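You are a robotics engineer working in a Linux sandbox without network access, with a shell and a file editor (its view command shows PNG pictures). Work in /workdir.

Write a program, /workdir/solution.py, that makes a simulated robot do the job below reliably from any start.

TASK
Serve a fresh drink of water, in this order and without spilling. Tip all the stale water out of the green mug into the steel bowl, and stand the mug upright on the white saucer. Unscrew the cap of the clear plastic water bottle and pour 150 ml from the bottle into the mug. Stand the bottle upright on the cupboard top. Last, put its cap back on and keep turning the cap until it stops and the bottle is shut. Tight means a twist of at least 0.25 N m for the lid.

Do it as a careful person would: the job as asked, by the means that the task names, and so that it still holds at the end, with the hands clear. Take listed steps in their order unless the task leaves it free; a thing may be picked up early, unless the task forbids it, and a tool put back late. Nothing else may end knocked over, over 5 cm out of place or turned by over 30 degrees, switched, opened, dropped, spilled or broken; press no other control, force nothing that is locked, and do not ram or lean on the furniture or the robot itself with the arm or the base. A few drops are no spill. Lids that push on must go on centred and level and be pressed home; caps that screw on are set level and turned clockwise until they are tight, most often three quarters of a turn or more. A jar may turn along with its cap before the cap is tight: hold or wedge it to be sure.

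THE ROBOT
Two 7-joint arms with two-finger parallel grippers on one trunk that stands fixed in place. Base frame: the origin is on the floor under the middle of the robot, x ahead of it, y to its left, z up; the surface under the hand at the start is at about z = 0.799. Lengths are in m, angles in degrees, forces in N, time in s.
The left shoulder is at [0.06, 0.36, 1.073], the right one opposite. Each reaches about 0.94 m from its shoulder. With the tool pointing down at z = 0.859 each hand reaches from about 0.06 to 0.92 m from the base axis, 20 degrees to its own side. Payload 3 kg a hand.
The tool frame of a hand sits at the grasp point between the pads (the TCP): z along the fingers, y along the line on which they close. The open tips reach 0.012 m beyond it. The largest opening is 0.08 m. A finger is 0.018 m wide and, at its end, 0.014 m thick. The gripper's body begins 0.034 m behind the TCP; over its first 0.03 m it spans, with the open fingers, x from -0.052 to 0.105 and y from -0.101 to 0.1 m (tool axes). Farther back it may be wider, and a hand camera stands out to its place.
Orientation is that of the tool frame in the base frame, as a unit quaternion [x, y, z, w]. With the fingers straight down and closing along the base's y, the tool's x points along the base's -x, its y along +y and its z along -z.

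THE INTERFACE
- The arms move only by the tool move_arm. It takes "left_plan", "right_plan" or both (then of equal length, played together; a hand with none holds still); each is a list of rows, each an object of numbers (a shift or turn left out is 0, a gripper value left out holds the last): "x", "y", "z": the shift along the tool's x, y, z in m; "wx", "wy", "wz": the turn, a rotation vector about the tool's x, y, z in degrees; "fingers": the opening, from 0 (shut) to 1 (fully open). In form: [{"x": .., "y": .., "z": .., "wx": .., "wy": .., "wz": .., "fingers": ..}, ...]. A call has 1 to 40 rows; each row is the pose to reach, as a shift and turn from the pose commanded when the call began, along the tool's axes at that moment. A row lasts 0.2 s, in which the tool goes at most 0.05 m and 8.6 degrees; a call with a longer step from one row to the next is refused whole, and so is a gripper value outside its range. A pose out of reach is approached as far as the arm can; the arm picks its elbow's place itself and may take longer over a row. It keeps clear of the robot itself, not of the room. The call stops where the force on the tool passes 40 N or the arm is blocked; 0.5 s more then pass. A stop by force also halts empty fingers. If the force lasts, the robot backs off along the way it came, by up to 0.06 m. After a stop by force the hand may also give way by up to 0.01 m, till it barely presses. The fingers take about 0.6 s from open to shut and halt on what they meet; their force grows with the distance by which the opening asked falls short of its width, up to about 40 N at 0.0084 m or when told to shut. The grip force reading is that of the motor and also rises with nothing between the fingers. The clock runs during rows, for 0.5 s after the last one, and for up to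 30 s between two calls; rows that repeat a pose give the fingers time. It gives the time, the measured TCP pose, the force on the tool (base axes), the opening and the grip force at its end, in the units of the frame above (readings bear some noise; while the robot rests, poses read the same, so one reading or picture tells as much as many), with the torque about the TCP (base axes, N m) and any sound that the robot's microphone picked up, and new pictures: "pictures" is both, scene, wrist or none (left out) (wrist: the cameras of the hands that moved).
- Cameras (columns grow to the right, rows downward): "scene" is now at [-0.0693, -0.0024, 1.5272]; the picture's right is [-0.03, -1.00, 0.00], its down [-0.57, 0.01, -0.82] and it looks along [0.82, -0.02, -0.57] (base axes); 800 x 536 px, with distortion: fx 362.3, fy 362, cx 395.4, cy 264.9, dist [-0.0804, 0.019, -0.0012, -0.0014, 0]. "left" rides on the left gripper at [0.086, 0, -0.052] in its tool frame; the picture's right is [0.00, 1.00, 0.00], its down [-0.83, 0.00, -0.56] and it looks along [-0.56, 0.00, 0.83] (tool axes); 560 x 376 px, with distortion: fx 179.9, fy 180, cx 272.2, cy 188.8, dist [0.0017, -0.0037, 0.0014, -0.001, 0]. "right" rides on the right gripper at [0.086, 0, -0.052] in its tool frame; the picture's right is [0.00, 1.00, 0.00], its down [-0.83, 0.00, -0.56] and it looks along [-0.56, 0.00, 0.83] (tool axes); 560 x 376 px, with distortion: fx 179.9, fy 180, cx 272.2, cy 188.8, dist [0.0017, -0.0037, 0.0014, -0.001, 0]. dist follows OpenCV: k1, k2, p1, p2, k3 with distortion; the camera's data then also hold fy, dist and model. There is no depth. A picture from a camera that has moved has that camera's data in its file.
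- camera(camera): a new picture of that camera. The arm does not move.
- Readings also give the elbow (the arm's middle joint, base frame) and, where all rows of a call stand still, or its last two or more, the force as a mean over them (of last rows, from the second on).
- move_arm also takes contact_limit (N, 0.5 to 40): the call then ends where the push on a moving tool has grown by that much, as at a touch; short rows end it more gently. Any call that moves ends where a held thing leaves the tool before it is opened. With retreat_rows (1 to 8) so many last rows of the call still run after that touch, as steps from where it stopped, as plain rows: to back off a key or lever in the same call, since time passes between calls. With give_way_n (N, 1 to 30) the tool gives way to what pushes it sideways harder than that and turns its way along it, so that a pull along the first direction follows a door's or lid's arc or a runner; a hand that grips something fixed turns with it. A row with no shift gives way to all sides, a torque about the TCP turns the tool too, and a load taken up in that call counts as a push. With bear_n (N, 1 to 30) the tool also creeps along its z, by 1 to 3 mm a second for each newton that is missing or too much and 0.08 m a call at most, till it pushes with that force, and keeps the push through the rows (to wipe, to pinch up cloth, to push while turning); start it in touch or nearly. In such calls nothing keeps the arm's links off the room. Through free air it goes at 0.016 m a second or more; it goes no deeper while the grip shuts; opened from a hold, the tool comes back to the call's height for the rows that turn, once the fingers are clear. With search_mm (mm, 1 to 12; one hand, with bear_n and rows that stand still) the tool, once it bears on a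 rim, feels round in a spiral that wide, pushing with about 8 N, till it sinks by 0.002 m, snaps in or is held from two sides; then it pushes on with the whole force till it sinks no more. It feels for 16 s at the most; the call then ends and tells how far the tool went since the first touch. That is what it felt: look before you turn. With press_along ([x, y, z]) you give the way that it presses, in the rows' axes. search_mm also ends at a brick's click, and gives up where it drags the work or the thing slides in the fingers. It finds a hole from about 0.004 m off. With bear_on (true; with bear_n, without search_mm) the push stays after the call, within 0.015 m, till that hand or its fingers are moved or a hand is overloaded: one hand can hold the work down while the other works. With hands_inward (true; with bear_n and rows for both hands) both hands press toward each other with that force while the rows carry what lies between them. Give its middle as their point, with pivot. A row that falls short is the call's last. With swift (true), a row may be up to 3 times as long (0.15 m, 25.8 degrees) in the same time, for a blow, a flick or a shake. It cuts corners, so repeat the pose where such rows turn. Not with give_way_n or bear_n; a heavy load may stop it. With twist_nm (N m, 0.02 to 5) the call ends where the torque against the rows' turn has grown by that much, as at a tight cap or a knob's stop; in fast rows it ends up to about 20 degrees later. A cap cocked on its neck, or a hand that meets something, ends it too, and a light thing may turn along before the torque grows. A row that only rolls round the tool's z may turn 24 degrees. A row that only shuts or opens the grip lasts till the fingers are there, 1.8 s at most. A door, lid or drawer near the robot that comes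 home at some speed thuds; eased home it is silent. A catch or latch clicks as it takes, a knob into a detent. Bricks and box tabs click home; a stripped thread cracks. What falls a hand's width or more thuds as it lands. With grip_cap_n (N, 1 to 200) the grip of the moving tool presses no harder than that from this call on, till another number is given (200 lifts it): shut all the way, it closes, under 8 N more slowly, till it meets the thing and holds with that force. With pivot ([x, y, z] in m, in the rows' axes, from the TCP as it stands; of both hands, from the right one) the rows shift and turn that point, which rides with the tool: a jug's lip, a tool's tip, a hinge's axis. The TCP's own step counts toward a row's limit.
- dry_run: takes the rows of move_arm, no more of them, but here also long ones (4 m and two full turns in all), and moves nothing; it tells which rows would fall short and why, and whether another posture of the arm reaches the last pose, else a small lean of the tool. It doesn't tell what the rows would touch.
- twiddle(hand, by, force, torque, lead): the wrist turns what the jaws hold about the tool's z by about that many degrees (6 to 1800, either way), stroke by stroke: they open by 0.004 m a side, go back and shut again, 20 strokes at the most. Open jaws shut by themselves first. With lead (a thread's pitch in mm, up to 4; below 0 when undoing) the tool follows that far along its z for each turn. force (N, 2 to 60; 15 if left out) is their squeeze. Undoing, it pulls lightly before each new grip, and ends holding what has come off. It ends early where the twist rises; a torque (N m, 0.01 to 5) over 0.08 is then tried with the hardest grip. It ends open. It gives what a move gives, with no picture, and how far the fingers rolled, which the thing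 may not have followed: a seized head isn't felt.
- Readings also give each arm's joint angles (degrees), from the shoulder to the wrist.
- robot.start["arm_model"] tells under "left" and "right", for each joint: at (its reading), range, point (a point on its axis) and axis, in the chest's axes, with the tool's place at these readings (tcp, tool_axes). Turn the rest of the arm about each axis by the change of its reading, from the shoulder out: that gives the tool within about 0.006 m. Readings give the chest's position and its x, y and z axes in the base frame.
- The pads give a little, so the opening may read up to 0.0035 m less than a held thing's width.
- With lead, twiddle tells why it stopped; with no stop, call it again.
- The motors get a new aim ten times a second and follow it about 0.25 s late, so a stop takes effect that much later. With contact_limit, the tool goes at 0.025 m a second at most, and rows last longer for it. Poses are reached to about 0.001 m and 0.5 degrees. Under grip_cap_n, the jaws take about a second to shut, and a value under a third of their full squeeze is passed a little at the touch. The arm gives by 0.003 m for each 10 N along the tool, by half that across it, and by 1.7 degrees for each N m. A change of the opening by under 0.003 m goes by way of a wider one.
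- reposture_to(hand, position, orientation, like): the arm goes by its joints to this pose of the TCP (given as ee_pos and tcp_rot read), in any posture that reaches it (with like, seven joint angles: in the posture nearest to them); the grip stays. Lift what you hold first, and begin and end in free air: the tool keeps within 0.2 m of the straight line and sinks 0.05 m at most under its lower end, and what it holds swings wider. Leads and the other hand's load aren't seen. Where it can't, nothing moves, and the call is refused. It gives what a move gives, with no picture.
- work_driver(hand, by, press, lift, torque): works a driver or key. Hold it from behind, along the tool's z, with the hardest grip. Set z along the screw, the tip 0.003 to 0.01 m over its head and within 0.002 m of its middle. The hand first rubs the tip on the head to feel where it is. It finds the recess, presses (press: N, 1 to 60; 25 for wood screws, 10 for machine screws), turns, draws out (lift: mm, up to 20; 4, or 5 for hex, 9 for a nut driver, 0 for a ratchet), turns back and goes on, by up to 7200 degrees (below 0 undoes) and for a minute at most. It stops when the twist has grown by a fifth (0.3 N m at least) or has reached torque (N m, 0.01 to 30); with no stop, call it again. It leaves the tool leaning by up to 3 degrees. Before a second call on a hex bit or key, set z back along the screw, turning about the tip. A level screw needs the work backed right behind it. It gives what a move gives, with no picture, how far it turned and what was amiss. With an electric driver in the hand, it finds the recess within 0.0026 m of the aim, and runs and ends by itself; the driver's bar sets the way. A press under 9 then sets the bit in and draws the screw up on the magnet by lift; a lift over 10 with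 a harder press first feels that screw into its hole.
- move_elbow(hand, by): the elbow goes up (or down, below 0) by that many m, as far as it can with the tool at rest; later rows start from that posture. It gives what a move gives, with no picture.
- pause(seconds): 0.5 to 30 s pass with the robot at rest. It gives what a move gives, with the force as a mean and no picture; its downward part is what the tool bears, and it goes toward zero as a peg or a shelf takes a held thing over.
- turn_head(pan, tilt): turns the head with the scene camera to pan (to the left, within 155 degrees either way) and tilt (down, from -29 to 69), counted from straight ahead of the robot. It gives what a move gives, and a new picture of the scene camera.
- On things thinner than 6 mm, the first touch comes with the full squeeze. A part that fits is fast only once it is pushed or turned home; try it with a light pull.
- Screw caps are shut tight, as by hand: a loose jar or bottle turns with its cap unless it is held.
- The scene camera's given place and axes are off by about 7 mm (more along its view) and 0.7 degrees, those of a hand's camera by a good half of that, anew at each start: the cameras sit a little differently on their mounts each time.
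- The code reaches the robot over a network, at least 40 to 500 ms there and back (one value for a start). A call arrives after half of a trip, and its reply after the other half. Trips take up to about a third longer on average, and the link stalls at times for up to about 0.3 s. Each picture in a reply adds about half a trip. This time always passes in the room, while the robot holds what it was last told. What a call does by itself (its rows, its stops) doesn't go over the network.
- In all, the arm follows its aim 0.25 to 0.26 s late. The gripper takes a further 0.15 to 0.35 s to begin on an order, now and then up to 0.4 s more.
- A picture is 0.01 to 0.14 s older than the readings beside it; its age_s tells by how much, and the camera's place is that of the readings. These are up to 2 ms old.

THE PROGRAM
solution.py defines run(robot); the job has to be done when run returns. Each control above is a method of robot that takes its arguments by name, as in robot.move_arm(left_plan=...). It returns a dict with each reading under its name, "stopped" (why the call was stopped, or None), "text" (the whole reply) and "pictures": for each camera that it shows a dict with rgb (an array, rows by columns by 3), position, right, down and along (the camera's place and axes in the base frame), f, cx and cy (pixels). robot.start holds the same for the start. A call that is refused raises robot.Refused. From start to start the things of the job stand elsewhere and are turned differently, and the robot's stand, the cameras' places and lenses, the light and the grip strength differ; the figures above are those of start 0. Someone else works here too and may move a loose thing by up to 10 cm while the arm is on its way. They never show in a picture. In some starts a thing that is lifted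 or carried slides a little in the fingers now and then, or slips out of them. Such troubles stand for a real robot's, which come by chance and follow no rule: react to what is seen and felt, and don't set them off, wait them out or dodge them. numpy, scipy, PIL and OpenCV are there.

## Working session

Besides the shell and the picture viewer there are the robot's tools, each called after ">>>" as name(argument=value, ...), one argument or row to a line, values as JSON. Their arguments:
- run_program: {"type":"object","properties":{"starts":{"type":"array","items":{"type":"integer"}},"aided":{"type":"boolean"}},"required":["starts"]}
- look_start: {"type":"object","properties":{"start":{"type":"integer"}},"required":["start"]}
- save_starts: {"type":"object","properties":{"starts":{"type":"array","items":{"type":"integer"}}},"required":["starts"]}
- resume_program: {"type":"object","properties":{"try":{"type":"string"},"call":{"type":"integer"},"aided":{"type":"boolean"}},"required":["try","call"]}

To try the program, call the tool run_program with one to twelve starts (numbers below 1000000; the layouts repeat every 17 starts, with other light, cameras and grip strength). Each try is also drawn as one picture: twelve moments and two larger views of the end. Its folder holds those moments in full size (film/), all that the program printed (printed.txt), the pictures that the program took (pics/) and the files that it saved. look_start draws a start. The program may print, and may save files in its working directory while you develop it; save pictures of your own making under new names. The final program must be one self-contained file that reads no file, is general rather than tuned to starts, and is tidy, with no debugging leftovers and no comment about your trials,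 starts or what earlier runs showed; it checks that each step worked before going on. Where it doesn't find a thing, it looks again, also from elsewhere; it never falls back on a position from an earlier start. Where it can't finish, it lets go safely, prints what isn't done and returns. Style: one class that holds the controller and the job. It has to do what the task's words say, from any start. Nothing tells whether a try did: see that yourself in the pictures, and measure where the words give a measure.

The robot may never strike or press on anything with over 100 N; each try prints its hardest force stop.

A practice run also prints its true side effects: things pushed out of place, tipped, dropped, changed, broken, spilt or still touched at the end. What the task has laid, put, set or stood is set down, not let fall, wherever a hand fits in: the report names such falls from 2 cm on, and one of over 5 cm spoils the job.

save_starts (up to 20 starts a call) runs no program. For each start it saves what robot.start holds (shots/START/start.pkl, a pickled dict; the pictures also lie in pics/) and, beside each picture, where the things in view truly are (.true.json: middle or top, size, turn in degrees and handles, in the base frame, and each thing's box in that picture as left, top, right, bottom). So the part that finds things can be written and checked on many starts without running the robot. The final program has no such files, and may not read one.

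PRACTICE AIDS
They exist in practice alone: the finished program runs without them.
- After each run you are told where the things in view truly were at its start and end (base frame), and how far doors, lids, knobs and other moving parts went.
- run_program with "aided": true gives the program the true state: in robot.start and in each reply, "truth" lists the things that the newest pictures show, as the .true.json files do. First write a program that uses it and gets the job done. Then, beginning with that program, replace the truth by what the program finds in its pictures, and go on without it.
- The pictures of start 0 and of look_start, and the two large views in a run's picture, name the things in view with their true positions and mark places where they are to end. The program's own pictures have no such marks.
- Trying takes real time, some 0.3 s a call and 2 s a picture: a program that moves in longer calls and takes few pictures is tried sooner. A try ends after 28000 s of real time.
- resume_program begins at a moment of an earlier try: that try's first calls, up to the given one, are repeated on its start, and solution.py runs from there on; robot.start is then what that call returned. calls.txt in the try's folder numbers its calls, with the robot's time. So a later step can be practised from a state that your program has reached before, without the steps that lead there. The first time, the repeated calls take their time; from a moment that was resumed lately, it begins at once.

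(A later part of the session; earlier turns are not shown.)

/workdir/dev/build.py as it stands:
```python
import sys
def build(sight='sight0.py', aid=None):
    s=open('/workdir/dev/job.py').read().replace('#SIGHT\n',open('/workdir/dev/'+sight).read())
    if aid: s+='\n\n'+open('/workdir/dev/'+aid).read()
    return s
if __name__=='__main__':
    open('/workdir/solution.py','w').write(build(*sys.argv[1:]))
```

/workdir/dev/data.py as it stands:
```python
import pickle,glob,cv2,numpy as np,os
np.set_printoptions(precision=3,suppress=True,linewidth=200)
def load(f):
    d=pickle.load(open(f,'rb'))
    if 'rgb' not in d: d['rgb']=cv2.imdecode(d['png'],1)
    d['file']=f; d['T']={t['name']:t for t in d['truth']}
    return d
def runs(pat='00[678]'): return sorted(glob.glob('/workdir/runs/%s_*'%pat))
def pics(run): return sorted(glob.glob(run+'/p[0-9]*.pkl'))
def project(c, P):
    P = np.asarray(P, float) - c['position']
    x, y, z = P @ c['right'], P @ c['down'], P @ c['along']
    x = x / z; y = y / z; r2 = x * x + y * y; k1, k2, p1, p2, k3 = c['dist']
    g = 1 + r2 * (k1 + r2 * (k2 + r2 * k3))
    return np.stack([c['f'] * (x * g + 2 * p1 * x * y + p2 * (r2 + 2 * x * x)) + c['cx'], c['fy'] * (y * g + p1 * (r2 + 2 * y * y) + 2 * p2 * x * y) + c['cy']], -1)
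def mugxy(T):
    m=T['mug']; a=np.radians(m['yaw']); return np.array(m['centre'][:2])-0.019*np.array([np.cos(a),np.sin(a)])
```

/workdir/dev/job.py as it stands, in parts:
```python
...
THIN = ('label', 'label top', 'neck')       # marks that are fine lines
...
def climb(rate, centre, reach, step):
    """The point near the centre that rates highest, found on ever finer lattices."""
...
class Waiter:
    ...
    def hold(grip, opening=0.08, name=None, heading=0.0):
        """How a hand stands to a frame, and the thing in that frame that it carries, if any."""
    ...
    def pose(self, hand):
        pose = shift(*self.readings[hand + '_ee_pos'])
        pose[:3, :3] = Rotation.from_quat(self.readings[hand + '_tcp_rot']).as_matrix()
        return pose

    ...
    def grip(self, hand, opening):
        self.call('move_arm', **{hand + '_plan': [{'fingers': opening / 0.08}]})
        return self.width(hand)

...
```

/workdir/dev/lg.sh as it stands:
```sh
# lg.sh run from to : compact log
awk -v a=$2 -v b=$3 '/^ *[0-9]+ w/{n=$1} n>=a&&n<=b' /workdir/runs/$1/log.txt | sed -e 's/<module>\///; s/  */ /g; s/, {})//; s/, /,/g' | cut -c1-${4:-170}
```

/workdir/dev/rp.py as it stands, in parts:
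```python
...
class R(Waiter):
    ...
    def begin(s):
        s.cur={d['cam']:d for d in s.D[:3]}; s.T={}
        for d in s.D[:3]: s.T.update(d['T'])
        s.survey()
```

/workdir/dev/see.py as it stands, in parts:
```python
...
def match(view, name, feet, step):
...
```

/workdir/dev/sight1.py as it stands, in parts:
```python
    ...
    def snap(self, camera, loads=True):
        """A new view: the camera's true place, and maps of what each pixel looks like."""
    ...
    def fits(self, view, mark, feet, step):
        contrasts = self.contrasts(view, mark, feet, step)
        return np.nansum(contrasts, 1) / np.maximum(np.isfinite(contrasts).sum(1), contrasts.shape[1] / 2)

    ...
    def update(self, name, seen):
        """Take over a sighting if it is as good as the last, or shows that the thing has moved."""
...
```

```bash
cd /workdir/dev; bash lg.sh 010_start42 66 96 200 | grep -v "^ \(steel\|saucer\|mug\|lid\)" | cut -c1-150 | grep -v camera; bash lg.sh 010_start42 142 308 200 | grep -A1 "close/grip\|heard" | grep -v "^--" | cut -c1-150 | head -30; bash lg.sh 010_start42 296 308 200 | cut -c1-150
```

```text
 67 w 685 t 141.8 move_arm hold_bottle/take/travel l p[0.5743,0.3773,0.8701] q[-16,25,-3,146,132,85,7] F[0.3,0.2,0.5] w0.0797
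 69 w 688 t 142.8 move_arm unscrew/hold_bottle/take l p[0.5852,0.3709,0.8703] q[-15,26,-2,145,133,84,8] F[0.2,-0.7,-0.6] w0.0797
 70 w 692 t 145.4 move_arm unscrew/hold_bottle/take l p[0.6255,0.3479,0.8702] q[-13,28,1,139,137,80,8] F[0.3,0.6,-0.7] w0.0797
 71 w 695 t 147.5 move_arm take/close/grip l p[0.625,0.3481,0.87] q[-13,28,1,139,137,80,8] F[0.5,-1.0,0.0] w0.0579
 73 w 701 t 149.1 move_arm unscrew/hold_bottle/lift l p[0.6255,0.3486,0.8948] q[-13,24,1,140,137,78,10] F[-0.2,1.7,-3.6] w0.0579
 water bottle ([0.625,0.349,0.931],-17.0,0
 75 w 706 t 150.8 pause hold_bottle/lift/weigh 1 L[0.05,0.12,-4.25] R[-0.07,-0.08,-0.05] lean 0.11 est 0.0
 76 w 714 t 154.5 move_arm stand_bottle/put_down/carry l p[0.6445,0.0771,0.8944] q[3,32,15,126,142,67,8] F[0.5,0.7,-4.1] w0.0579
 water bottle ([0.644,0.077,0.931],-37.0,0
 77 w 720 t 157.2 move_arm stand_bottle/put_down/set_down l p[0.6445,0.0762,0.8701] q[3,36,14,124,142,68,6] F[0.0,0.7,-4.0] w0.0579 STOP stopped in ro
 water bottle ([0.644,0.076,0.907],-37.0,0
 78 w 721 t 158.0 move_arm stand_bottle/put_down/set_down l p[0.6447,0.0762,0.8701] q[3,36,14,124,142,68,6] F[-0.4,-0.3,-2.0] w0.0579
 79 w 723 t 159.2 move_arm stand_bottle/stand_bottle/grip l p[0.6448,0.0761,0.8691] q[3,36,14,124,142,68,6] F[0.4,-0.8,0.1] w0.0801
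 water bottle ([0.644,0.076,0.906],-37.0,0
 80 w 726 t 159.9 move_arm hold_bottle/stand_bottle/stand_bottle l p[0.6446,0.076,0.8701] q[3,36,14,124,142,68,6] F[-0.1,-0.5,0.0] w0.0801
 81 w 729 t 161.7 move_arm stand_bottle/close/grip l p[0.6445,0.076,0.8698] q[3,36,14,124,142,68,6] F[0.1,-0.4,0.3] w0.0582
 water bottle ([0.644,0.077,0.906],-37.0,0
 82 w 734 t 164.0 reposture grip_cap/come_down/reposture r p[0.6058,0.0461,1.1993] q[9,30,42,64,-20,92,1] F[-0.1,0.6,0.0] w0.0801
 83 w 741 t 167.2 move_arm grip_cap/come_down/travel r p[0.6454,0.075,1.051] q[12,40,37,70,-24,77,3] F[-0.6,0.3,0.3] w0.0602
 85 w 745 t 168.1 move_arm unscrew/grip_cap r p[0.6448,0.0763,1.0413] q[12,41,37,71,-24,76,3] F[0.2,0.4,0.8] w0.0602
 86 w 749 t 169.9 move_arm unscrew/grip_cap r p[0.645,0.0762,1.0163] q[12,42,36,73,-24,73,3] F[1.2,-0.5,0.3] w0.0602
 87 w 752 t 171.8 move_arm unscrew/grip_cap/grip r p[0.6447,0.0766,1.0165] q[12,42,36,73,-24,73,3] F[-0.6,0.3,-0.6] w0.0305
 water bottle ([0.644,0.077,0.907],-37.0,0
 88 w 801 t 194.9 twiddle _run_code/unscrew r p[0.6448,0.0753,1.0252] q[1,49,56,72,-39,78,-190] F[-0.5,-0.7,-1.1] w0.0307 STOP it has come off its thr
 water bottle ([0.644,0.076,0.907],-36.0,0
 89 w 809 t 197.5 move_arm unscrew/lift_cap r p[0.645,0.0752,1.0557] q[2,48,56,69,-38,82,-191] F[-0.6,-0.6,0.0] w0.0305
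 91 w 819 t 200.8 move_arm watch/rise/travel r p[0.6064,0.0459,1.1991] q[-1,37,61,64,-32,95,-193] F[-0.7,-0.5,-0.5] w0.0305
 92 w 831 t 204.4 reposture fill_mug/watch/reposture r p[0.6925,-0.4264,1.2004] q[-52,24,60,80,-20,88,-74] F[0.3,0.2,-0.8] w0.0298
 95 w 840 t 206.3 move_arm fill_mug/lift l p[0.6444,0.0766,0.8944] q[2,32,15,126,142,67,8] F[1.4,0.2,-4.2] w0.0580
 water bottle ([0.644,0.077,0.931],-36.0,0
154 w3636 t 498.3 move_arm stand_bottle/close/grip l p[0.6453,0.0636,0.8689] q[3,36,16,123,143,67,5] F[-0.7,-0.2,-0.3] w0.0538 | heard: crack
155 w3647 t 500.3 reposture clear_hands/watch/reposture r p[0.7279,-0.2302,1.1998] q[-20,32,49,64,-24,93,-58] F[1.2,-0.3,0.2] w0.0298
172 w3789 t 541.6 move_arm take/close/grip l p[0.6452,0.0646,0.8696] q[4,36,14,123,143,68,6] F[0.0,0.5,0.5] w0.0537
 water bottle ([0.645,0.065,0.906],-35.0,0
190 w3901 t 584.3 move_arm take/close/grip l p[0.6458,0.0658,0.8697] q[0,37,18,123,142,67,4] F[0.5,0.0,-0.1] w0.0540
 water bottle ([0.646,0.066,0.907],-35.0,0
208 w4033 t 625.7 move_arm take/close/grip l p[0.6465,0.0658,0.8709] q[6,36,12,123,143,68,7] F[0.0,0.5,0.3] w0.0532
 water bottle ([0.646,0.067,0.906],-35.0,0
226 w4156 t 666.3 move_arm take/close/grip l p[0.6465,0.0669,0.8703] q[-1,37,19,123,142,66,4] F[-0.2,-0.2,0.0] w0.0534
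 water bottle ([0.647,0.067,0.907],-34.0,0
244 w4292 t 709.7 move_arm take/close/grip l p[0.6473,0.0673,0.8707] q[6,36,12,123,142,69,7] F[0.6,0.2,0.3] w0.0535
 water bottle ([0.647,0.067,0.906],-35.0,0
262 w4400 t 752.5 move_arm take/close/grip l p[0.6464,0.0681,0.8704] q[2,36,15,123,142,68,6] F[0.2,-1.1,-0.2] w0.0535
263 w4406 t 754.1 reposture clear_hands/watch/reposture r p[0.681,-0.2089,1.1999] q[-16,18,36,80,-10,86,-60] F[0.6,-0.3,-0.2] w0.0298
280 w4505 t 792.1 move_arm take/close/grip l p[0.6476,0.067,0.869] q[7,36,11,123,143,68,7] F[-0.2,-0.2,0.7] w0.0535
 water bottle ([0.648,0.067,0.907],-35.0,0
298 w4640 t 833.3 move_arm take/close/grip l p[0.6483,0.0679,0.8704] q[3,36,15,123,142,67,6] F[0.1,0.1,-0.1] w0.0536
 water bottle ([0.649,0.068,0.906],-35.0,0
296 w4626 t 829.0 move_arm fill_mug/hold_bottle/take l p[0.6183,0.1015,0.8703] q[0,33,14,130,140,72,5] F[-0.5,0.5,-0.5] w0.0797
297 w4633 t 831.6 move_arm fill_mug/hold_bottle/take l p[0.6483,0.068,0.8701] q[3,36,15,123,142,67,6] F[-0.5,0.6,0.1] w0.0797
 lid ([0.67,-0.444,1.19],-179.0,0
298 w4640 t 833.3 move_arm take/close/grip l p[0.6483,0.0679,0.8704] q[3,36,15,123,142,67,6] F[0.1,0.1,-0.1] w0.0536
 water bottle ([0.649,0.068,0.906],-35.0,0
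299 w4660 t 838.0 move_arm give_up/put_down/carry r p[0.6692,-0.4436,0.8377] q[-29,33,22,112,-19,38,-76] F[-0.3,0.7,0.0] w0.0298
 water bottle ([0.648,0.068,0.906],-35.0,0
 lid ([0.669,-0.444,0.828],-179.0,0
300 w4671 t 840.4 move_arm give_up/put_down/set_down r p[0.6706,-0.4432,0.8162] q[-28,35,20,112,-20,36,-75] F[-0.2,-1.6,0.3] w0.0298 STOP stopped in r
 water bottle ([0.648,0.068,0.907],-35.0,0
 lid ([0.67,-0.444,0.807],-179.0,0
301 w4674 t 841.2 move_arm give_up/put_down/set_down r p[0.6707,-0.4432,0.8162] q[-28,35,20,112,-20,36,-75] F[-0.2,0.3,1.8] w0.0298
 water bottle ([0.648,0.068,0.906],-35.0,0
 lid ([0.671,-0.444,0.806],-179.0,0
302 w4678 t 842.4 move_arm give_up/let_go/grip r p[0.6707,-0.4429,0.8151] q[-28,36,20,112,-20,36,-75] F[0.0,0.6,-0.3] w0.0610
 lid ([0.673,-0.444,0.806],-179.0,0
303 w4684 t 844.1 move_arm give_up/let_go r p[0.6696,-0.4436,0.875] q[-30,29,23,112,-16,42,-77] F[0.2,0.2,0.2] w0.0610
 water bottle ([0.648,0.068,0.907],-35.0,0
304 w4698 t 848.3 move_arm give_up/rise/travel r p[0.6707,-0.4433,1.2004] q[-31,11,26,86,-5,84,-85] F[-0.1,-0.9,-0.2] w0.0610
 water bottle ([0.648,0.068,0.906],-35.0,0
305 w4702 t 849.3 move_arm free_hand/let_go/grip l p[0.6482,0.068,0.8704] q[3,36,15,123,142,67,6] F[0.1,-0.3,-0.5] w0.0794
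306 w4705 t 850.9 move_arm give_up/free_hand/let_go l p[0.6098,0.1142,0.8706] q[-1,32,14,133,139,73,5] F[0.4,-0.2,-0.8] w0.0794
307 w4714 t 855.3 move_arm free_hand/rise/travel l p[0.6099,0.1139,1.2001] q[0,-11,18,133,131,46,43] F[-0.1,0.5,0.0] w0.0794
```

```bash
cd /workdir/dev; for d in ../runs/009* ../runs/010*; do echo -n "${d: -2}: "; grep "close/grip\|grip_cap/grip" $d/log.txt | sed 's/.* w0\.0\([0-9]*\).*/\1/' | tr '\n' ' '; python3 - $d <<'E'
import sys,glob,pickle
F=[pickle.load(open(f,'rb'))['read'] for f in sorted(glob.glob(sys.argv[1]+'/p*_*.pkl'))]
print(' F', max(r['left_grip_force'] for r in F), max(r['right_grip_force'] for r in F))
E
done
```

```text
34: 062 768 584 581 302 580  F 43.2 43.3
35: 056 778 595 595 306 593  F 46.3 46.0
36: 058 774 595 596 305 594  F 43.7 43.3
37: 776 592 620 306 587  F 45.2 45.3
38: 060 772 594 596 304 582  F 46.1 46.3
39: 058 777 771 584 584 306 583  F 38.4 38.5
40: 048 785 598 598 308 598  F 41.6 41.5
41: 055 778 599 601 305 598  F 39.6 39.3
42: 048 780 579 582 305 570 538 537 540 532 534 535 535 535 536  F 51.2 51.1
43: 060 782 595 595 307 596  F 47.4 47.3
44: 053 785 599 599 306 601  F 39.3 39.6
45: 784 603 600 307 600 596 598  F 38.5 38.9
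46: 782 587 587 307 580 572  F 45.2 45.2
47: 786 592 594 306 571  F 53.6 52.7
48: 058 786 598 601 306 603  F 39.0 39.2
49: 058 785 584 578 307 567  F 45.4 45.3
50: 060 776 770 577 579 305 557 557 552 551 554 554 553 551 555  F 48.2 48.8
```

```bash
cd /workdir/dev; for s in 45 46; do echo == $s; bash lg.sh 010_start$s 1 400 200 | grep "pour\|stand_bottle/weigh\|level\|heard" | cut -c1-140 | grep -v "move_arm fill_mug/pour" | sed 's/fill_mug.//; s/L\[[^,]*,[^,]*,/L[/; s/R\[.*\]//' ; done
```

```text
== 45
 88 w1043 t 270.4 pause pour/weigh 5 L[-4.32]  lean 75.05 est 0.0
 89 w1051 t 275.2 pause pour/weigh 4 L[-4.24]  lean 74.89 est 0.0
 91 w1084 t 282.3 pause pour/weigh 5 L[-4.19]  lean 77.06 est -5.8
 92 w1094 t 287.0 pause pour/weigh 4 L[-4.05]  lean 77.06 est -5.8
 94 w1296 t 294.2 pause pour/weigh 5 L[-3.89]  lean 79.73 est 9.7
 95 w1390 t 298.9 pause pour/weigh 4 L[-3.81]  lean 79.73 est 9.7
 97 w1575 t 306.0 pause pour/weigh 5 L[-3.38]  lean 82.29 est 33.0
 98 w1762 t 310.8 pause pour/weigh 4 L[-3.34]  lean 82.29 est 33.0
100 w2153 t 317.9 pause pour/weigh 5 L[-2.99]  lean 84.86 est 78.2
102 w2856 t 331.9 move_arm clear_hands/free_hand/level l p[0.5413,-0.154,0.9596] q[15,31,26,116,139,54,11] F[-0.1,0.5,-3.0] w0.0601
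127 w3238 t 417.4 pause hold_bottle/stand_bottle/weigh 30 L[-2.73]  lean 0.08 est 78.2
128 w3363 t 448.1 pause hold_bottle/stand_bottle/weigh 30 L[-2.74]  lean 0.08 est 78.2
129 w3443 t 478.9 pause hold_bottle/stand_bottle/weigh 30 L[-2.71]  lean 0.08 est 78.2
151 w3694 t 577.7 pause pour/weigh 5 L[-2.65]  lean 75.30 est 78.2
152 w3769 t 608.4 pause pour/weigh 30 L[-2.76]  lean 75.30 est 78.2
154 w3793 t 615.5 pause pour/weigh 5 L[-2.81]  lean 77.57 est 73.1
155 w3819 t 628.3 pause pour/weigh 12 L[-2.78]  lean 77.64 est 73.1
157 w3842 t 635.4 pause pour/weigh 5 L[-2.74]  lean 80.39 est 72.6
158 w3867 t 648.2 pause pour/weigh 12 L[-2.7]  lean 80.39 est 72.6
160 w3891 t 655.3 pause pour/weigh 5 L[-2.68]  lean 82.39 est 80.1
161 w3914 t 668.0 pause pour/weigh 12 L[-2.7]  lean 82.39 est 80.1
163 w3943 t 675.2 pause pour/weigh 5 L[-2.73]  lean 84.79 est 80.9
164 w3975 t 687.9 pause pour/weigh 12 L[-2.7]  lean 84.79 est 80.9
166 w4058 t 695.0 pause pour/weigh 5 L[-2.44]  lean 87.16 est 80.6
167 w4145 t 707.8 pause pour/weigh 12 L[-2.36]  lean 87.08 est 80.6
169 w4220 t 714.7 pause pour/weigh 5 L[-2.11]  lean 88.07 est 113.6
170 w4319 t 745.5 pause pour/weigh 30 L[-2.03]  lean 88.07 est 113.6
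172 w4404 t 783.4 pause stand_bottle/weigh 30 L[-2.06]  lean 0.41 est 145.5
173 w4470 t 814.1 pause stand_bottle/weigh 30 L[-2.02]  lean 0.47 est 145.5
174 w4536 t 844.9 pause stand_bottle/weigh 30 L[-2.04]  lean 0.47 est 145.5
== 46
 88 w1020 t 260.8 pause pour/weigh 5 L[-4.14]  lean 74.98 est 0.0
 89 w1030 t 265.4 pause pour/weigh 4 L[-4.19]  lean 74.96 est 0.0
 91 w1152 t 272.2 pause pour/weigh 5 L[-4.15]  lean 77.83 est -0.2
 92 w1272 t 276.8 pause pour/weigh 4 L[-4.18]  lean 77.83 est -0.2
 94 w1443 t 283.6 pause pour/weigh 5 L[-3.81]  lean 80.07 est -0.7
 95 w1544 t 288.2 pause pour/weigh 4 L[-3.85]  lean 80.15 est -0.7
 97 w1840 t 295.0 pause pour/weigh 5 L[-3.44]  lean 82.55 est 29.4
 98 w2045 t 299.6 pause pour/weigh 4 L[-3.29]  lean 82.55 est 29.4
100 w2441 t 306.4 pause pour/weigh 5 L[-2.93]  lean 85.16 est 83.3
102 w3061 t 328.1 move_arm clear_hands/free_hand/level l p[0.6192,-0.2293,0.9586] q[18,49,30,88,129,41,17] F[0.3,-0.7,-3.5] w0.0584
138 w3532 t 461.9 pause pour/weigh 5 L[-2.84]  lean 75.14 est 83.3
139 w3589 t 492.5 pause pour/weigh 30 L[-2.78]  lean 74.96 est 83.3
141 w3618 t 499.3 pause pour/weigh 5 L[-2.7]  lean 77.39 est 80.3
142 w3659 t 511.9 pause pour/weigh 12 L[-2.74]  lean 77.39 est 80.3
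144 w3696 t 518.6 pause pour/weigh 5 L[-2.73]  lean 79.60 est 85.5
145 w3731 t 531.2 pause pour/weigh 12 L[-2.74]  lean 79.60 est 85.5
147 w3763 t 538.0 pause pour/weigh 5 L[-2.77]  lean 81.60 est 85.8
148 w3792 t 550.6 pause pour/weigh 12 L[-2.73]  lean 81.60 est 85.8
150 w3818 t 557.4 pause pour/weigh 5 L[-2.79]  lean 83.80 est 87.0
151 w3878 t 588.0 pause pour/weigh 30 L[-2.75]  lean 83.80 est 87.0
153 w3941 t 594.8 pause pour/weigh 5 L[-2.64]  lean 85.88 est 83.4
154 w4061 t 607.4 pause pour/weigh 12 L[-2.55]  lean 85.88 est 83.4
156 w4125 t 614.0 pause pour/weigh 5 L[-2.35]  lean 87.35 est 104.1
157 w4272 t 644.6 pause pour/weigh 30 L[-2.16]  lean 87.19 est 104.1
159 w4320 t 651.0 pause pour/weigh 5 L[-2.11]  lean 87.88 est 141.8
160 w4394 t 681.6 pause pour/weigh 30 L[-2.03]  lean 87.88 est 141.8
162 w4490 t 719.4 pause stand_bottle/weigh 30 L[-2.07]  lean 0.08 est 155.6
163 w4562 t 750.0 pause stand_bottle/weigh 30 L[-2.04]  lean 0.24 est 155.6
164 w4638 t 780.5 pause stand_bottle/weigh 30 L[-2.05]  lean 0.18 est 155.6
```

```bash
cd /workdir/dev; cat > pours.py <<'E'
import sys,re,glob,numpy as np
for d in sorted(glob.glob('/workdir/runs/%s_*'%sys.argv[1])):
    out=[];full=[];end=[];est=0;wall=0;slow=0;seq={}
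    for l in open(d+'/log.txt'):
        m=re.match(r' *\d+ w *(\d+)',l)
        if m: slow=max(slow,int(m.group(1))-wall); wall=int(m.group(1))
        m=re.search(r'pause +(\S+) +([\d.]+) L\[.*?, .*?, (.*?)\] R.* lean (\S+) est (\S+)',l)
        if not m: continue
        w,T,F,lean,e=m.group(1),float(m.group(2)),-float(m.group(3)),float(m.group(4)),float(m.group(5))
        if 'stand_bottle' in w: end+=[F]*int(T); est=e
        elif 'pour' in w: seq.setdefault(e,[]).append((lean,F,T))
        elif 'fill_mug/weigh' in w: full+=[F]*int(T)
    for e,v in seq.items():
        u=v[1:] or v; out.append('%.1f:%.0f'%(v[-1][0],(4.135-np.average([x[1] for x in u],weights=[x[2] for x in u]))/.00981))
    print(d[-2:],'wall %d slowest %d full %.3f est %.0f after %.0f(%.0f) |'%(wall,slow,np.mean(full or [0]),est,(np.mean(full or [0])-np.mean(end or [0]))/.00981,(4.135-np.mean(end or [0]))/.00981),' '.join(out))
E
python3 pours.py 010; grep -c . /tmp/r1.txt /tmp/m1.txt; grep -c " ok " /tmp/r1.txt /tmp/m1.txt
```

```text
40 wall 3848 slowest 328 full 4.155 est 154 after 159(156) | 74.8:11 77.2:-5 80.0:44 82.4:81 84.4:125 85.6:152
41 wall 3965 slowest 373 full 4.135 est 150 after 146(146) | 75.3:-4 77.9:12 80.2:48 82.7:104 84.2:133 84.9:151
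42 wall 4714 slowest 529 full 4.160 est 69 after 135(133) | 75.0:12 77.5:9 79.8:34 82.4:64 84.8:106
43 wall 4092 slowest 406 full 4.130 est 147 after 148(148) | 74.8:8 77.5:13 80.2:43 82.8:106 84.4:133 84.9:141 84.9:154
44 wall 3844 slowest 305 full 4.115 est 146 after 142(144) | 75.0:6 77.7:4 80.2:46 82.9:96 84.3:126 85.4:148
45 wall 4975 slowest 587 full 3.400 est 146 after 104(179) | 74.9:-11 77.1:9 79.7:33 82.3:81 75.3:142 77.6:138 80.4:146 82.4:146 84.8:146 87.1:181 88.1:215
46 wall 5032 slowest 522 full 3.427 est 156 after 140(212) | 75.0:-6 77.8:-5 80.2:29 82.5:86 75.0:137 77.4:142 79.6:142 81.6:143 83.8:141 85.9:162 87.2:201 87.9:215
47 wall 3829 slowest 469 full 4.130 est 150 after 152(152) | 75.0:-1 77.5:7 80.0:34 82.3:81 84.8:132 85.3:153
48 wall 3648 slowest 319 full 4.120 est 153 after 152(153) | 74.5:-2 77.1:-6 79.6:38 82.2:57 84.7:125 85.7:155
49 wall 4280 slowest 388 full 4.130 est 159 after 159(160) | 75.2:13 77.5:5 80.2:51 82.7:94 85.0:141 85.0:144 85.6:161
50 wall 4715 slowest 359 full 4.140 est 146 after 147(146) | 74.9:3 77.7:14 80.1:43 82.7:87 84.8:139 85.2:145
/tmp/r1.txt:50
/tmp/m1.txt:51
/tmp/r1.txt:49
/tmp/m1.txt:47
```

```bash
cd /workdir/dev; cat mont.py rp.py slips.py; python3 mont.py a 1 3 ../runs/010_start42/p094_left.pkl ../runs/010_start42/p102_left.pkl ../runs/010_start42/p105_left.pkl ../runs/010_start42/p093_right.pkl ../runs/010_start42/p101_right.pkl ../runs/010_start42/p104_right.pkl
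```

```text
import sys,cv2,numpy as np,pickle
# mont.py out scale cols files...
out,sc,cols=sys.argv[1],float(sys.argv[2]),int(sys.argv[3]); ims=[]
for f in sys.argv[4:]:
    crop=None
    if ':' in f: f,c=f.split(':'); crop=list(map(int,c.split(',')))
    if f.endswith('pkl'):
        d=pickle.load(open(f,'rb')); im=(d['rgb'] if 'rgb' in d else cv2.imdecode(d['png'],1))[...,::-1]
    else: im=cv2.imread(f)
    if crop: im=im[crop[1]:crop[3],crop[0]:crop[2]]
    im=cv2.resize(np.ascontiguousarray(im),None,fx=sc,fy=sc,interpolation=cv2.INTER_CUBIC if sc>1 else cv2.INTER_AREA)
    cv2.putText(im,'/'.join(f.split('/')[-2:])[:-4],(3,14),0,0.45,(0,0,255),1)
    ims.append(im)
H=max(i.shape[0] for i in ims);W=max(i.shape[1] for i in ims)
g=np.zeros((H*((len(ims)+cols-1)//cols),W*cols,3),np.uint8)
for k,i in enumerate(ims): g[k//cols*H:k//cols*H+i.shape[0],k%cols*W:k%cols*W+i.shape[1]]=i
cv2.imwrite('/workdir/dev/v/'+out+'.png',g)
# replay of logged pictures through the real perception
from data import *
from build import build
from types import SimpleNamespace
import sys,time
G={}; exec(compile(build('sight1.py'),'job','exec'),G); globals().update({k:v for k,v in G.items() if not k.startswith('__')})
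NAMES={'mug':'mug','saucer':'saucer','bowl':'steel bowl','bottle':'water bottle','kettle':'kettle base'}
def true(T,n):
    if NAMES[n] not in T: return None
    t=T[NAMES[n]]
    if n=='mug': return np.r_[mugxy(T),t['centre'][2]-0.847,t['yaw']]
    if n=='bottle': return np.r_[t['centre'][:2],t['centre'][2]-0.906,0]
    return np.r_[t['centre'][:2],0,-90 if n=='kettle' else 0]
class R(Waiter):
    def __init__(s,run):
        super().__init__(SimpleNamespace(start=pickle.load(open(run+'/start.pkl','rb')))); s.D=[load(f) for f in pics(run)]; s.cur={}
    def watch(s,*a): pass
    def call(s,c,camera): 
        d=s.cur[camera]; s.readings.update(d['read']); return dict(pictures={camera:d})
    def view(s,d): s.cur[d['cam']]=d; return s.snap(d['cam'])
    def begin(s):
        s.cur={d['cam']:d for d in s.D[:3]}; s.T={}
        for d in s.D[:3]: s.T.update(d['T'])
        s.survey()
# where held things sit relative to the hand, and unexplained jumps
import re,glob,sys,numpy as np
for f in sorted(glob.glob('/workdir/runs/%s*/log.txt'%sys.argv[1])):
    pos={};hand={};out=[];call=None
    L=open(f).read().split('\n')
    for l in L:
        m=re.match(r' *(\d+) w.*? t *([\d.]+) (\w+) +(\S+)(?: +([lr]) p\[(.*?)\].* w([\d.]+))?',l)
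        if m:
            call=m.group(1),m.group(4).split('/')[-2:]
            if m.group(5): hand[m.group(5)]=(np.array(eval(m.group(6))),float(m.group(7)))
            continue
        m=re.match(r' +(mug|water bottle|saucer|steel bowl|lid) (.*)',l)
        if m:
            c,yaw,tilt,_=eval(m.group(2)); n=m.group(1); c=np.array(c)
            near=[(h,p) for h,(p,w) in hand.items() if np.linalg.norm(p-c)<0.07 and w<0.0792]
            if n in pos and n!='lid':
                if near and n in('mug','water bottle'):
                    dz=c[2]-near[0][1][2]; exp=-0.023 if n=='mug' else 0.036
                    if abs(dz-exp)>0.005 or tilt>4: out.append('%s %s %s dz %.3f tilt %d'%(call[0],call[1][-1],n,dz-exp,tilt))
                elif np.linalg.norm(c-pos[n])>0.004: out.append('%s %s %s MOVED %s'%(call[0],call[1][-1],n,(c-pos[n]).round(3)))
            pos[n]=c
    print(f.split('/')[-2],out[:6])
```

View /workdir/dev/v/a.png

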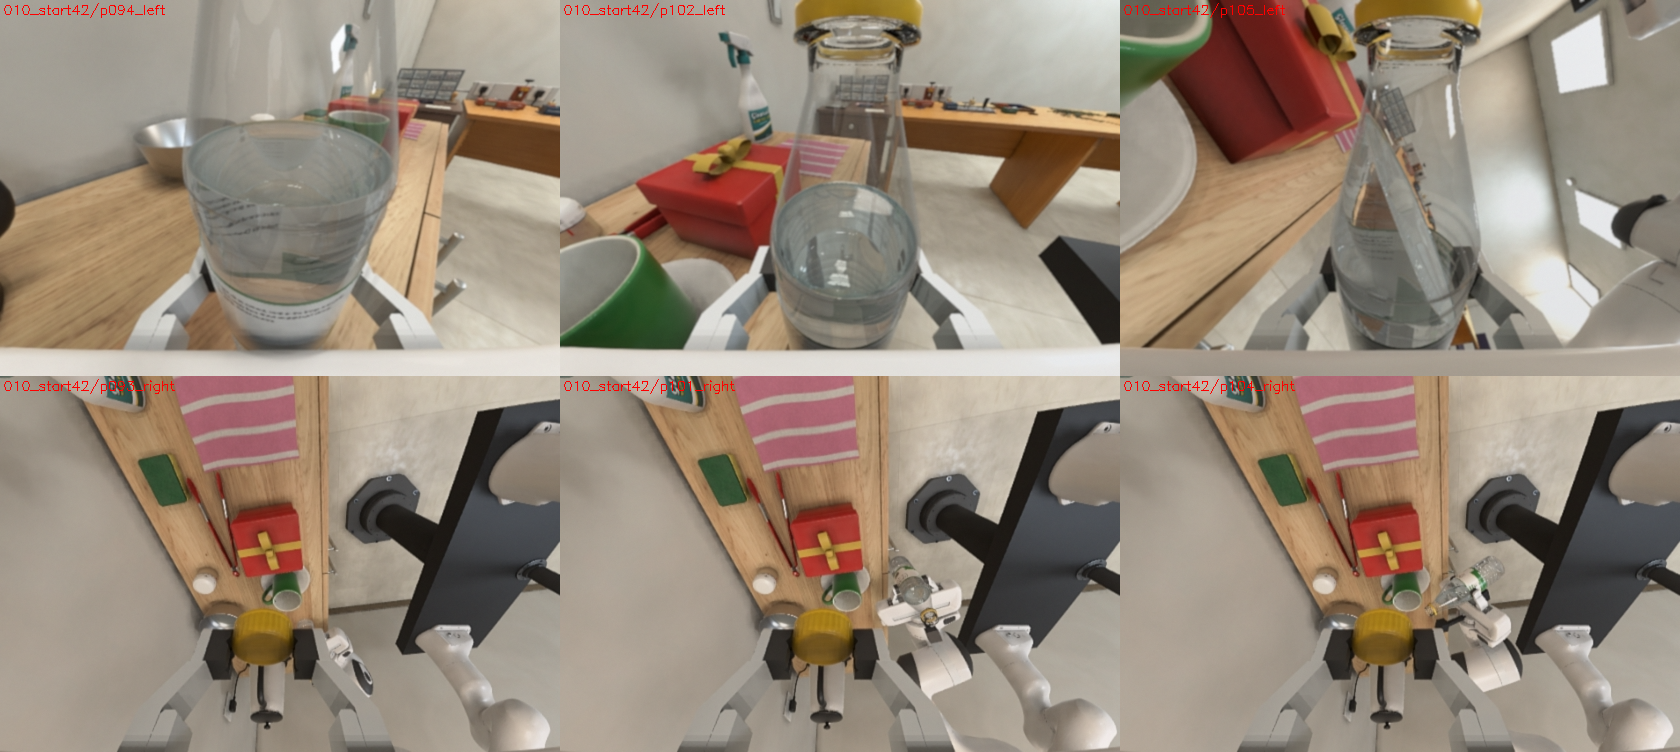

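```bash
cd /workdir/dev; export OMP_NUM_THREADS=1; cat data.py; cat > t8.py <<'E'
from rp import *
import glob,re
np.set_printoptions(precision=3,suppress=True,linewidth=200)
for run in sorted(glob.glob('/workdir/runs/%s*'%sys.argv[1])):
    W=R(run); W.begin(); out=[]
    for d in W.D:
        if d['where'][-1]!='seat': continue
        h=d['cam']; W.holds={k:SimpleNamespace(**v) for k,v in d['holds'].items()}; W.cur[h]=d; W.readings.update(d['read']); hold=W.holds[h]
        if (hold.name=='mug')!=(sys.argv[2]=='mug'): continue
        view=W.snap(h,loads=False); inward=hold.grip@np.linalg.inv(W.pose(h))
        view.position,view.axes=inward[:3,:3]@view.position+inward[:3,3],view.axes@inward[:3,:3].T
        mark='mug' if hold.name=='mug' else 'label top'
        first=d['where'][-2]=='lift'
        if not first and hold.seat is None: out.append('noref'); continue
        g,r=(np.zeros(3),(0.007,0.004,0)) if first else (hold.seat-(0,0,.014),(0,.002,.02))
        foot=climb(lambda f,s:W.fits(view,mark,f,s),g,r,0.001 if mark in THIN else 0.002); fit=W.fits(view,mark,foot[None],0.001)[0]
        out.append(('| %.2f'%fit) if first else '%.2f:%.0f%s'%(fit,foot[2]*1000,'t' if W.lean(h)>30 else ''))
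    print(run[-2:],' '.join(out))
E
python3 t8.py '0[01][09]' bottle; python3 t8.py '0[01][09]' mug
```

```text
import pickle,glob,cv2,numpy as np,os
np.set_printoptions(precision=3,suppress=True,linewidth=200)
def load(f):
    d=pickle.load(open(f,'rb'))
    if 'rgb' not in d: d['rgb']=cv2.imdecode(d['png'],1)
    d['file']=f; d['T']={t['name']:t for t in d['truth']}
    return d
def runs(pat='00[678]'): return sorted(glob.glob('/workdir/runs/%s_*'%pat))
def pics(run): return sorted(glob.glob(run+'/p[0-9]*.pkl'))
def project(c, P):
    P = np.asarray(P, float) - c['position']
    x, y, z = P @ c['right'], P @ c['down'], P @ c['along']
    x = x / z; y = y / z; r2 = x * x + y * y; k1, k2, p1, p2, k3 = c['dist']
    g = 1 + r2 * (k1 + r2 * (k2 + r2 * k3))
    return np.stack([c['f'] * (x * g + 2 * p1 * x * y + p2 * (r2 + 2 * x * x)) + c['cx'], c['fy'] * (y * g + p1 * (r2 + 2 * y * y) + 2 * p2 * x * y) + c['cy']], -1)
def mugxy(T):
    m=T['mug']; a=np.radians(m['yaw']); return np.array(m['centre'][:2])-0.019*np.array([np.cos(a),np.sin(a)])
34 | 0.73 0.73:0 | 0.65 0.56:0 0.57:0 0.57:1t
35 | 0.50 0.54:0 | 0.38 0.41:-0 0.37:-0 0.34:-1t
36 | 0.35 0.38:1 | 0.24 0.26:6 0.27:4 0.25:5t
37 | 0.68 0.69:0 | 0.76 0.67:-3 0.64:-2 0.62:-3t
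38 | 0.75 0.75:-0 | 0.67 0.71:-0 0.69:0 0.58:0t
39 | 0.72 0.70:1 | 0.73 0.72:0 0.51:-9 0.50:1 0.39:0t
40 | 0.66 0.67:0 | 0.72 0.74:1 0.68:1 0.62:0t
41 | 0.77 0.78:0 | 0.77 0.77:0 0.78:-0 0.79:-0t
42 | 0.38 0.29:-0 | 0.24 0.31:0 0.03:5 0.04:-2t | 0.36 0.06:-23
43 | 0.66 0.67:-1 | 0.38 0.39:6 0.42:6 0.39:4t
44 | 0.65 0.66:0 | 0.55 0.52:1 0.60:-0 0.54:-0t
45 | 0.77 0.76:-0 | 0.79 0.76:0 0.77:1 0.74:1t | 0.76 0.78:-0 | 0.76 0.76:-0 0.75:1 0.76:0t
46 | 0.74 0.73:-0 | 0.66 0.65:-0 0.69:-1 0.65:0t | 0.70 0.71:-1 0.73:-1 0.70:-1t
47 | 0.69 0.71:-1 | 0.68 0.69:0 0.65:2 0.70:0t
48 | 0.77 0.75:0 | 0.76 0.75:1 0.78:-1 0.77:-0t
49 | 0.52 0.50:1 | 0.47 0.44:1 0.45:0 0.40:-0t
50 | 0.72 0.21:-23 0.24:0 | 0.67 0.67:0 0.67:-1 0.69:-1t
34 | 0.67 0.66:0 | 0.79 0.97:2 0.81:2 1.08:1
35 | 0.62 0.58:0 | 1.02 0.94:0 0.80:-0 0.26:5
36 | 0.47 0.43:-0 | 0.75 0.85:2 0.73:2 0.96:0
37 | 0.88 0.87:-0 0.87:-1 1.08:-2
38 | 0.66 0.56:-0 | 0.90 0.86:0 0.76:-1 0.94:0
39 | 0.72 0.55:0 | 0.92 0.53:-26 | 0.95 0.94:0 0.74:0 0.47:-3
40 | 0.74 0.66:0 | 0.98 1.00:1 0.85:0 1.04:0
41 | 0.70 0.60:-0 | 1.02 1.02:-0 0.96:-2 0.96:-2
42 | 0.60 0.53:0 | 1.15 1.14:0 0.83:-1 1.30:-0
43 | 0.34 0.52:9 | 0.79 0.95:-1 0.90:-1 1.12:-1
44 | 0.68 0.67:0 | 0.94 0.99:-0 0.84:0 0.21:5
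45 | 1.06 1.02:0 0.88:0 1.12:0
46 | 0.90 0.95:0 0.80:-1 0.99:-1
47 | 0.99 1.02:-0 0.79:-2 0.10:-2
48 | 0.54 0.56:-0 | 1.02 0.97:0 0.86:-0 0.48:-0
49 | 0.68 0.69:1 | 0.90 0.91:0 0.76:-1 1.17:0
50 | 0.61 0.58:0 | 0.75 0.47:-30 | 0.96 0.93:0 0.73:0 0.91:0
```

```bash
cd /workdir/dev; export OMP_NUM_THREADS=1; python3 slips.py 009 | cut -c1-250; python3 slips.py 010 | cut -c1-250; grep -v " ok " /tmp/r1.txt /tmp/m1.txt | cut -c1-420; grep " ok " /tmp/r1.txt | grep -v " 0 \[\]" | cut -c1-250
```

```text
009_start34 ['45 empty_mug mug dz 0.020 tilt 60', '46 empty_mug mug dz 0.041 tilt 120', '102 fill_mug water bottle dz -0.021 tilt 65', '104 seat water bottle dz -0.020 tilt 65', '105 pour water bottle dz -0.027 tilt 75', '106 weigh water bottle dz -0
009_start35 ['50 empty_mug mug dz 0.017 tilt 60', '51 empty_mug mug dz 0.040 tilt 121', '52 weigh mug dz 0.040 tilt 120', '107 fill_mug water bottle dz -0.020 tilt 65', '110 pour water bottle dz -0.027 tilt 75', '111 weigh water bottle dz -0.026 tilt
009_start36 ['48 empty_mug mug dz 0.019 tilt 59', '49 empty_mug mug dz 0.041 tilt 120', '50 weigh mug dz 0.041 tilt 120', '105 fill_mug water bottle dz -0.021 tilt 65', '106 look water bottle dz -0.021 tilt 65', '108 pour water bottle dz -0.026 tilt 
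009_start37 ['29 empty_mug mug dz 0.024 tilt 60', '30 empty_mug mug dz 0.048 tilt 120', '86 fill_mug water bottle dz -0.022 tilt 65', '89 pour water bottle dz -0.027 tilt 75', '92 pour water bottle dz -0.029 tilt 78', '95 pour water bottle dz -0.031 
009_start38 ['45 empty_mug mug dz 0.004 tilt 60', '46 empty_mug mug dz 0.028 tilt 121', '47 weigh mug dz 0.029 tilt 121', '102 fill_mug water bottle dz -0.021 tilt 65', '105 pour water bottle dz -0.027 tilt 75', '108 pour water bottle dz -0.028 tilt 
009_start39 ['39 lift mug dz -0.025 tilt 2', '68 empty_mug mug dz 0.005 tilt 60', '69 empty_mug mug dz 0.028 tilt 120', '124 carry water bottle dz -0.010 tilt 1', '127 carry water bottle dz -0.011 tilt 0', '130 fill_mug water bottle dz -0.025 tilt 65
010_start40 ['45 empty_mug mug dz 0.002 tilt 60', '46 empty_mug mug dz 0.025 tilt 120', '47 weigh mug dz 0.024 tilt 120', '103 fill_mug water bottle dz -0.020 tilt 65', '106 pour water bottle dz -0.026 tilt 75', '109 pour water bottle dz -0.028 tilt 
010_start41 ['48 empty_mug mug dz 0.004 tilt 60', '49 empty_mug mug dz 0.026 tilt 121', '50 weigh mug dz 0.027 tilt 121', '106 fill_mug water bottle dz -0.021 tilt 65', '109 pour water bottle dz -0.026 tilt 76', '110 weigh water bottle dz -0.027 tilt
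010_start42 ['45 empty_mug mug dz 0.003 tilt 60', '46 empty_mug mug dz 0.026 tilt 120', '100 carry water bottle dz -0.032 tilt 5', '102 seat water bottle dz -0.031 tilt 5', '103 fill_mug water bottle dz -0.034 tilt 64', '106 pour water bottle dz -0.0
010_start43 ['46 empty_mug mug dz 0.010 tilt 59', '47 empty_mug mug dz 0.033 tilt 120', '104 fill_mug water bottle dz -0.021 tilt 65', '105 look water bottle dz -0.021 tilt 65', '107 pour water bottle dz -0.026 tilt 75', '110 pour water bottle dz -0.
010_start44 ['45 empty_mug mug dz 0.020 tilt 60', '46 empty_mug mug dz 0.042 tilt 120', '47 weigh mug dz 0.042 tilt 120', '103 fill_mug water bottle dz -0.020 tilt 64', '104 look water bottle dz -0.020 tilt 64', '105 seat water bottle dz -0.020 tilt 
010_start45 ['26 empty_mug mug dz 0.010 tilt 59', '27 empty_mug mug dz 0.032 tilt 120', '28 weigh mug dz 0.031 tilt 120', '84 fill_mug water bottle dz -0.020 tilt 65', '85 look water bottle dz -0.020 tilt 65', '87 pour water bottle dz -0.026 tilt 75'
010_start46 ['26 empty_mug mug dz -0.002 tilt 60', '27 empty_mug mug dz 0.021 tilt 120', '28 weigh mug dz 0.022 tilt 120', '84 fill_mug water bottle dz -0.020 tilt 65', '86 seat water bottle dz -0.019 tilt 65', '87 pour water bottle dz -0.027 tilt 75
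010_start47 ['28 empty_mug mug dz 0.000 tilt 60', '29 empty_mug mug dz 0.024 tilt 120', '34 carry mug dz -0.004 tilt 5', '37 serve_mug mug dz -0.004 tilt 5', '39 set_down mug dz -0.004 tilt 5', '86 fill_mug water bottle dz -0.020 tilt 65']
010_start48 ['45 empty_mug mug dz 0.020 tilt 59', '46 empty_mug mug dz 0.043 tilt 120', '103 fill_mug water bottle dz -0.021 tilt 65', '105 seat water bottle dz -0.021 tilt 65', '106 pour water bottle dz -0.026 tilt 74', '107 weigh water bottle dz -0
010_start49 ['45 empty_mug mug dz 0.003 tilt 60', '46 empty_mug mug dz 0.025 tilt 120', '103 fill_mug water bottle dz -0.020 tilt 65', '105 seat water bottle dz -0.020 tilt 65', '106 pour water bottle dz -0.027 tilt 75', '109 pour water bottle dz -0.
010_start50 ['37 lift mug dz -0.025 tilt 2', '65 empty_mug mug dz 0.018 tilt 60', '66 empty_mug mug dz 0.042 tilt 120', '93 lift water bottle dz -0.017 tilt 0', '95 lift water bottle dz -0.017 tilt 0', '96 seat water bottle dz -0.016 tilt 0']
/tmp/r1.txt:26 FAIL cpu 181 sim 68 ml 0 margin 99 [] 11 [' there is no room to grip the mug', ': the mug is not emptied; the mug is not on the saucer; the drink is not poured']
/tmp/m1.txt:7 FAIL cpu 64 sim 419 ml 158 margin 7 [0.25, 0.05] 2 ['slide mug 15', 'slide bottle 10']
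/tmp/m1.txt:31 FAIL cpu 23 sim 83 ml 0 margin 51 [] 12 ['moved mug [0.827 0.052]', ' the mug is no longer where it was', ' there is no room to grip the mug', ': the mug is not emptied; the mug is not on the saucer; the drink is not poured']
/tmp/m1.txt:34 FAIL cpu 12 sim 104 ml 0 margin 57 [0.04] 15 ['moved mug [0.745 0.059]', ' the mug is no longer where it was', 'slide mug 16', 'slide mug 20', ' the mug did not come to stand']
/tmp/m1.txt:43 FAIL cpu 16 sim 80 ml 0 margin 60 [] 12 ['moved mug [ 0.935 -0.114]', ' the mug is no longer where it was', ' there is no room to grip the mug', ': the mug is not emptied; the mug is not on the saucer; the drink is not poured']
28 ok cpu 23 sim 446 ml 144 margin 10 [0.1, 0.05] 1 [' there is no room to grip the mug']
```

```bash
cd /workdir/dev; export OMP_NUM_THREADS=1; sed -i 's/if abs(dz-exp)>0.005 or tilt>4:/if (abs(dz-exp)>0.005 or tilt>2) and tilt<20 and (not out or abs(dz-last)>0.004 or abs(tilt-lt)>1):/; s/out.append(.%s %s %s dz %.3f tilt %d.%(call\[0\],call\[1\]\[-1\],n,dz-exp,tilt))/out.append("%s %s %s %.0f t%d"%(call[0],call[1][-1],n[:5],1000*(dz-exp),tilt)); last=dz; lt=tilt/; s/pos={};hand/last=lt=0;pos={};hand/; s/out\[:6\]/out[:9]/' slips.py; python3 slips.py 009; python3 slips.py 010; bash lg.sh 010_start35 44 60 200 2>/dev/null | head -3; bash lg.sh 009_start35 47 62 200 | grep "^ mug\|move" | cut -c1-120
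```

```text
009_start34 []
009_start35 ['55 carry mug -2 t3']
009_start36 []
009_start37 ['111 grip water bottle MOVED [-0.009 -0.005  0.   ]', '128 grip water bottle MOVED [-0.009 -0.003 -0.001]', '129 let_go water bottle MOVED [-0.038  0.047  0.   ]']
009_start38 []
009_start39 ['39 lift mug -25 t2', '73 carry mug -3 t4', '124 carry water -10 t1', '154 carry water -15 t1']
010_start40 ['40 weigh mug 1 t3']
010_start41 []
010_start42 ['100 carry water -32 t5', '122 carry water -32 t2', '143 lift water -15 t0']
010_start43 []
010_start44 ['131 grip water bottle MOVED [-0.003 -0.01   0.   ]']
010_start45 []
010_start46 []
010_start47 ['34 carry mug -4 t5', '129 grip water bottle MOVED [ 0.004  0.01  -0.001]', '130 let_go water bottle MOVED [-0.039  0.046  0.   ]', '131 travel water bottle MOVED [-0.001 -0.001  0.329]', '132 reposture water bottle MOVED [ 0.127  0.014 -0.379]']
010_start48 []
010_start49 []
010_start50 ['37 lift mug -25 t2', '93 lift water -17 t0']
 47 w 186 t 82.3 move_arm empty_mug/carry_to/carry r p[0.8968,-0.0977,0.9644] q[10,55,16,70,-144,43,-41] F[-0.5,-0.2,-3.
 mug ([0.919,-0.106,0.942],-27.0,0
 50 w 203 t 85.9 move_arm serve_mug/empty_mug r p[0.8969,-0.1003,0.9867] q[18,52,3,70,-136,41,-97] F[-0.6,1.5,-3.3] w0.0
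 mug ([0.918,-0.125,0.981],-16.0,60
 51 w 281 t 92.5 move_arm serve_mug/empty_mug r p[0.8995,-0.0608,0.9912] q[27,57,-7,64,-129,41,-158] F[0.8,0.3,-3.4] w0.
 mug ([0.921,-0.079,1.008],7.0,121
 mug ([0.921,-0.079,1.008],7.0,120
 54 w 313 t 105.2 move_arm serve_mug/empty_mug r p[0.8965,-0.098,0.9643] q[10,55,15,70,-143,43,-41] F[-0.1,0.7,-3.0] w0.
 mug ([0.919,-0.107,0.941],-27.0,0
 55 w 324 t 108.9 move_arm serve_mug/carry_to/carry r p[0.688,-0.1557,0.9121] q[12,33,19,121,-129,77,-28] F[0.3,0.2,-3.0
 mug ([0.707,-0.171,0.887],-47.0,3
 58 w 331 t 110.2 move_arm _run_code/serve_mug r p[0.688,-0.1538,0.9007] q[13,35,19,120,-128,78,-28] F[0.7,0.6,-2.8] w0.
 mug ([0.707,-0.17,0.876],-48.0,3
 59 w 338 t 112.6 move_arm serve_mug/set_down r p[0.6872,-0.1536,0.8793] q[13,38,18,119,-129,79,-27] F[1.4,-0.2,-2.8] w0
 mug ([0.706,-0.17,0.855],-48.0,3
 60 w 342 t 113.4 move_arm serve_mug/set_down r p[0.6872,-0.1536,0.8792] q[14,38,18,118,-129,79,-27] F[-0.3,0.5,-1.3] w0
 61 w 347 t 114.8 move_arm serve_mug/let_go/grip r p[0.6872,-0.1536,0.8782] q[13,38,18,118,-129,79,-26] F[-0.5,-0.9,0.0]
 mug ([0.706,-0.169,0.854],-43.0,0
 62 w 351 t 116.4 move_arm serve_mug/let_go r p[0.6326,-0.1309,0.8808] q[17,34,20,125,-124,84,-24] F[0.4,0.2,0.2] w0.079
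```

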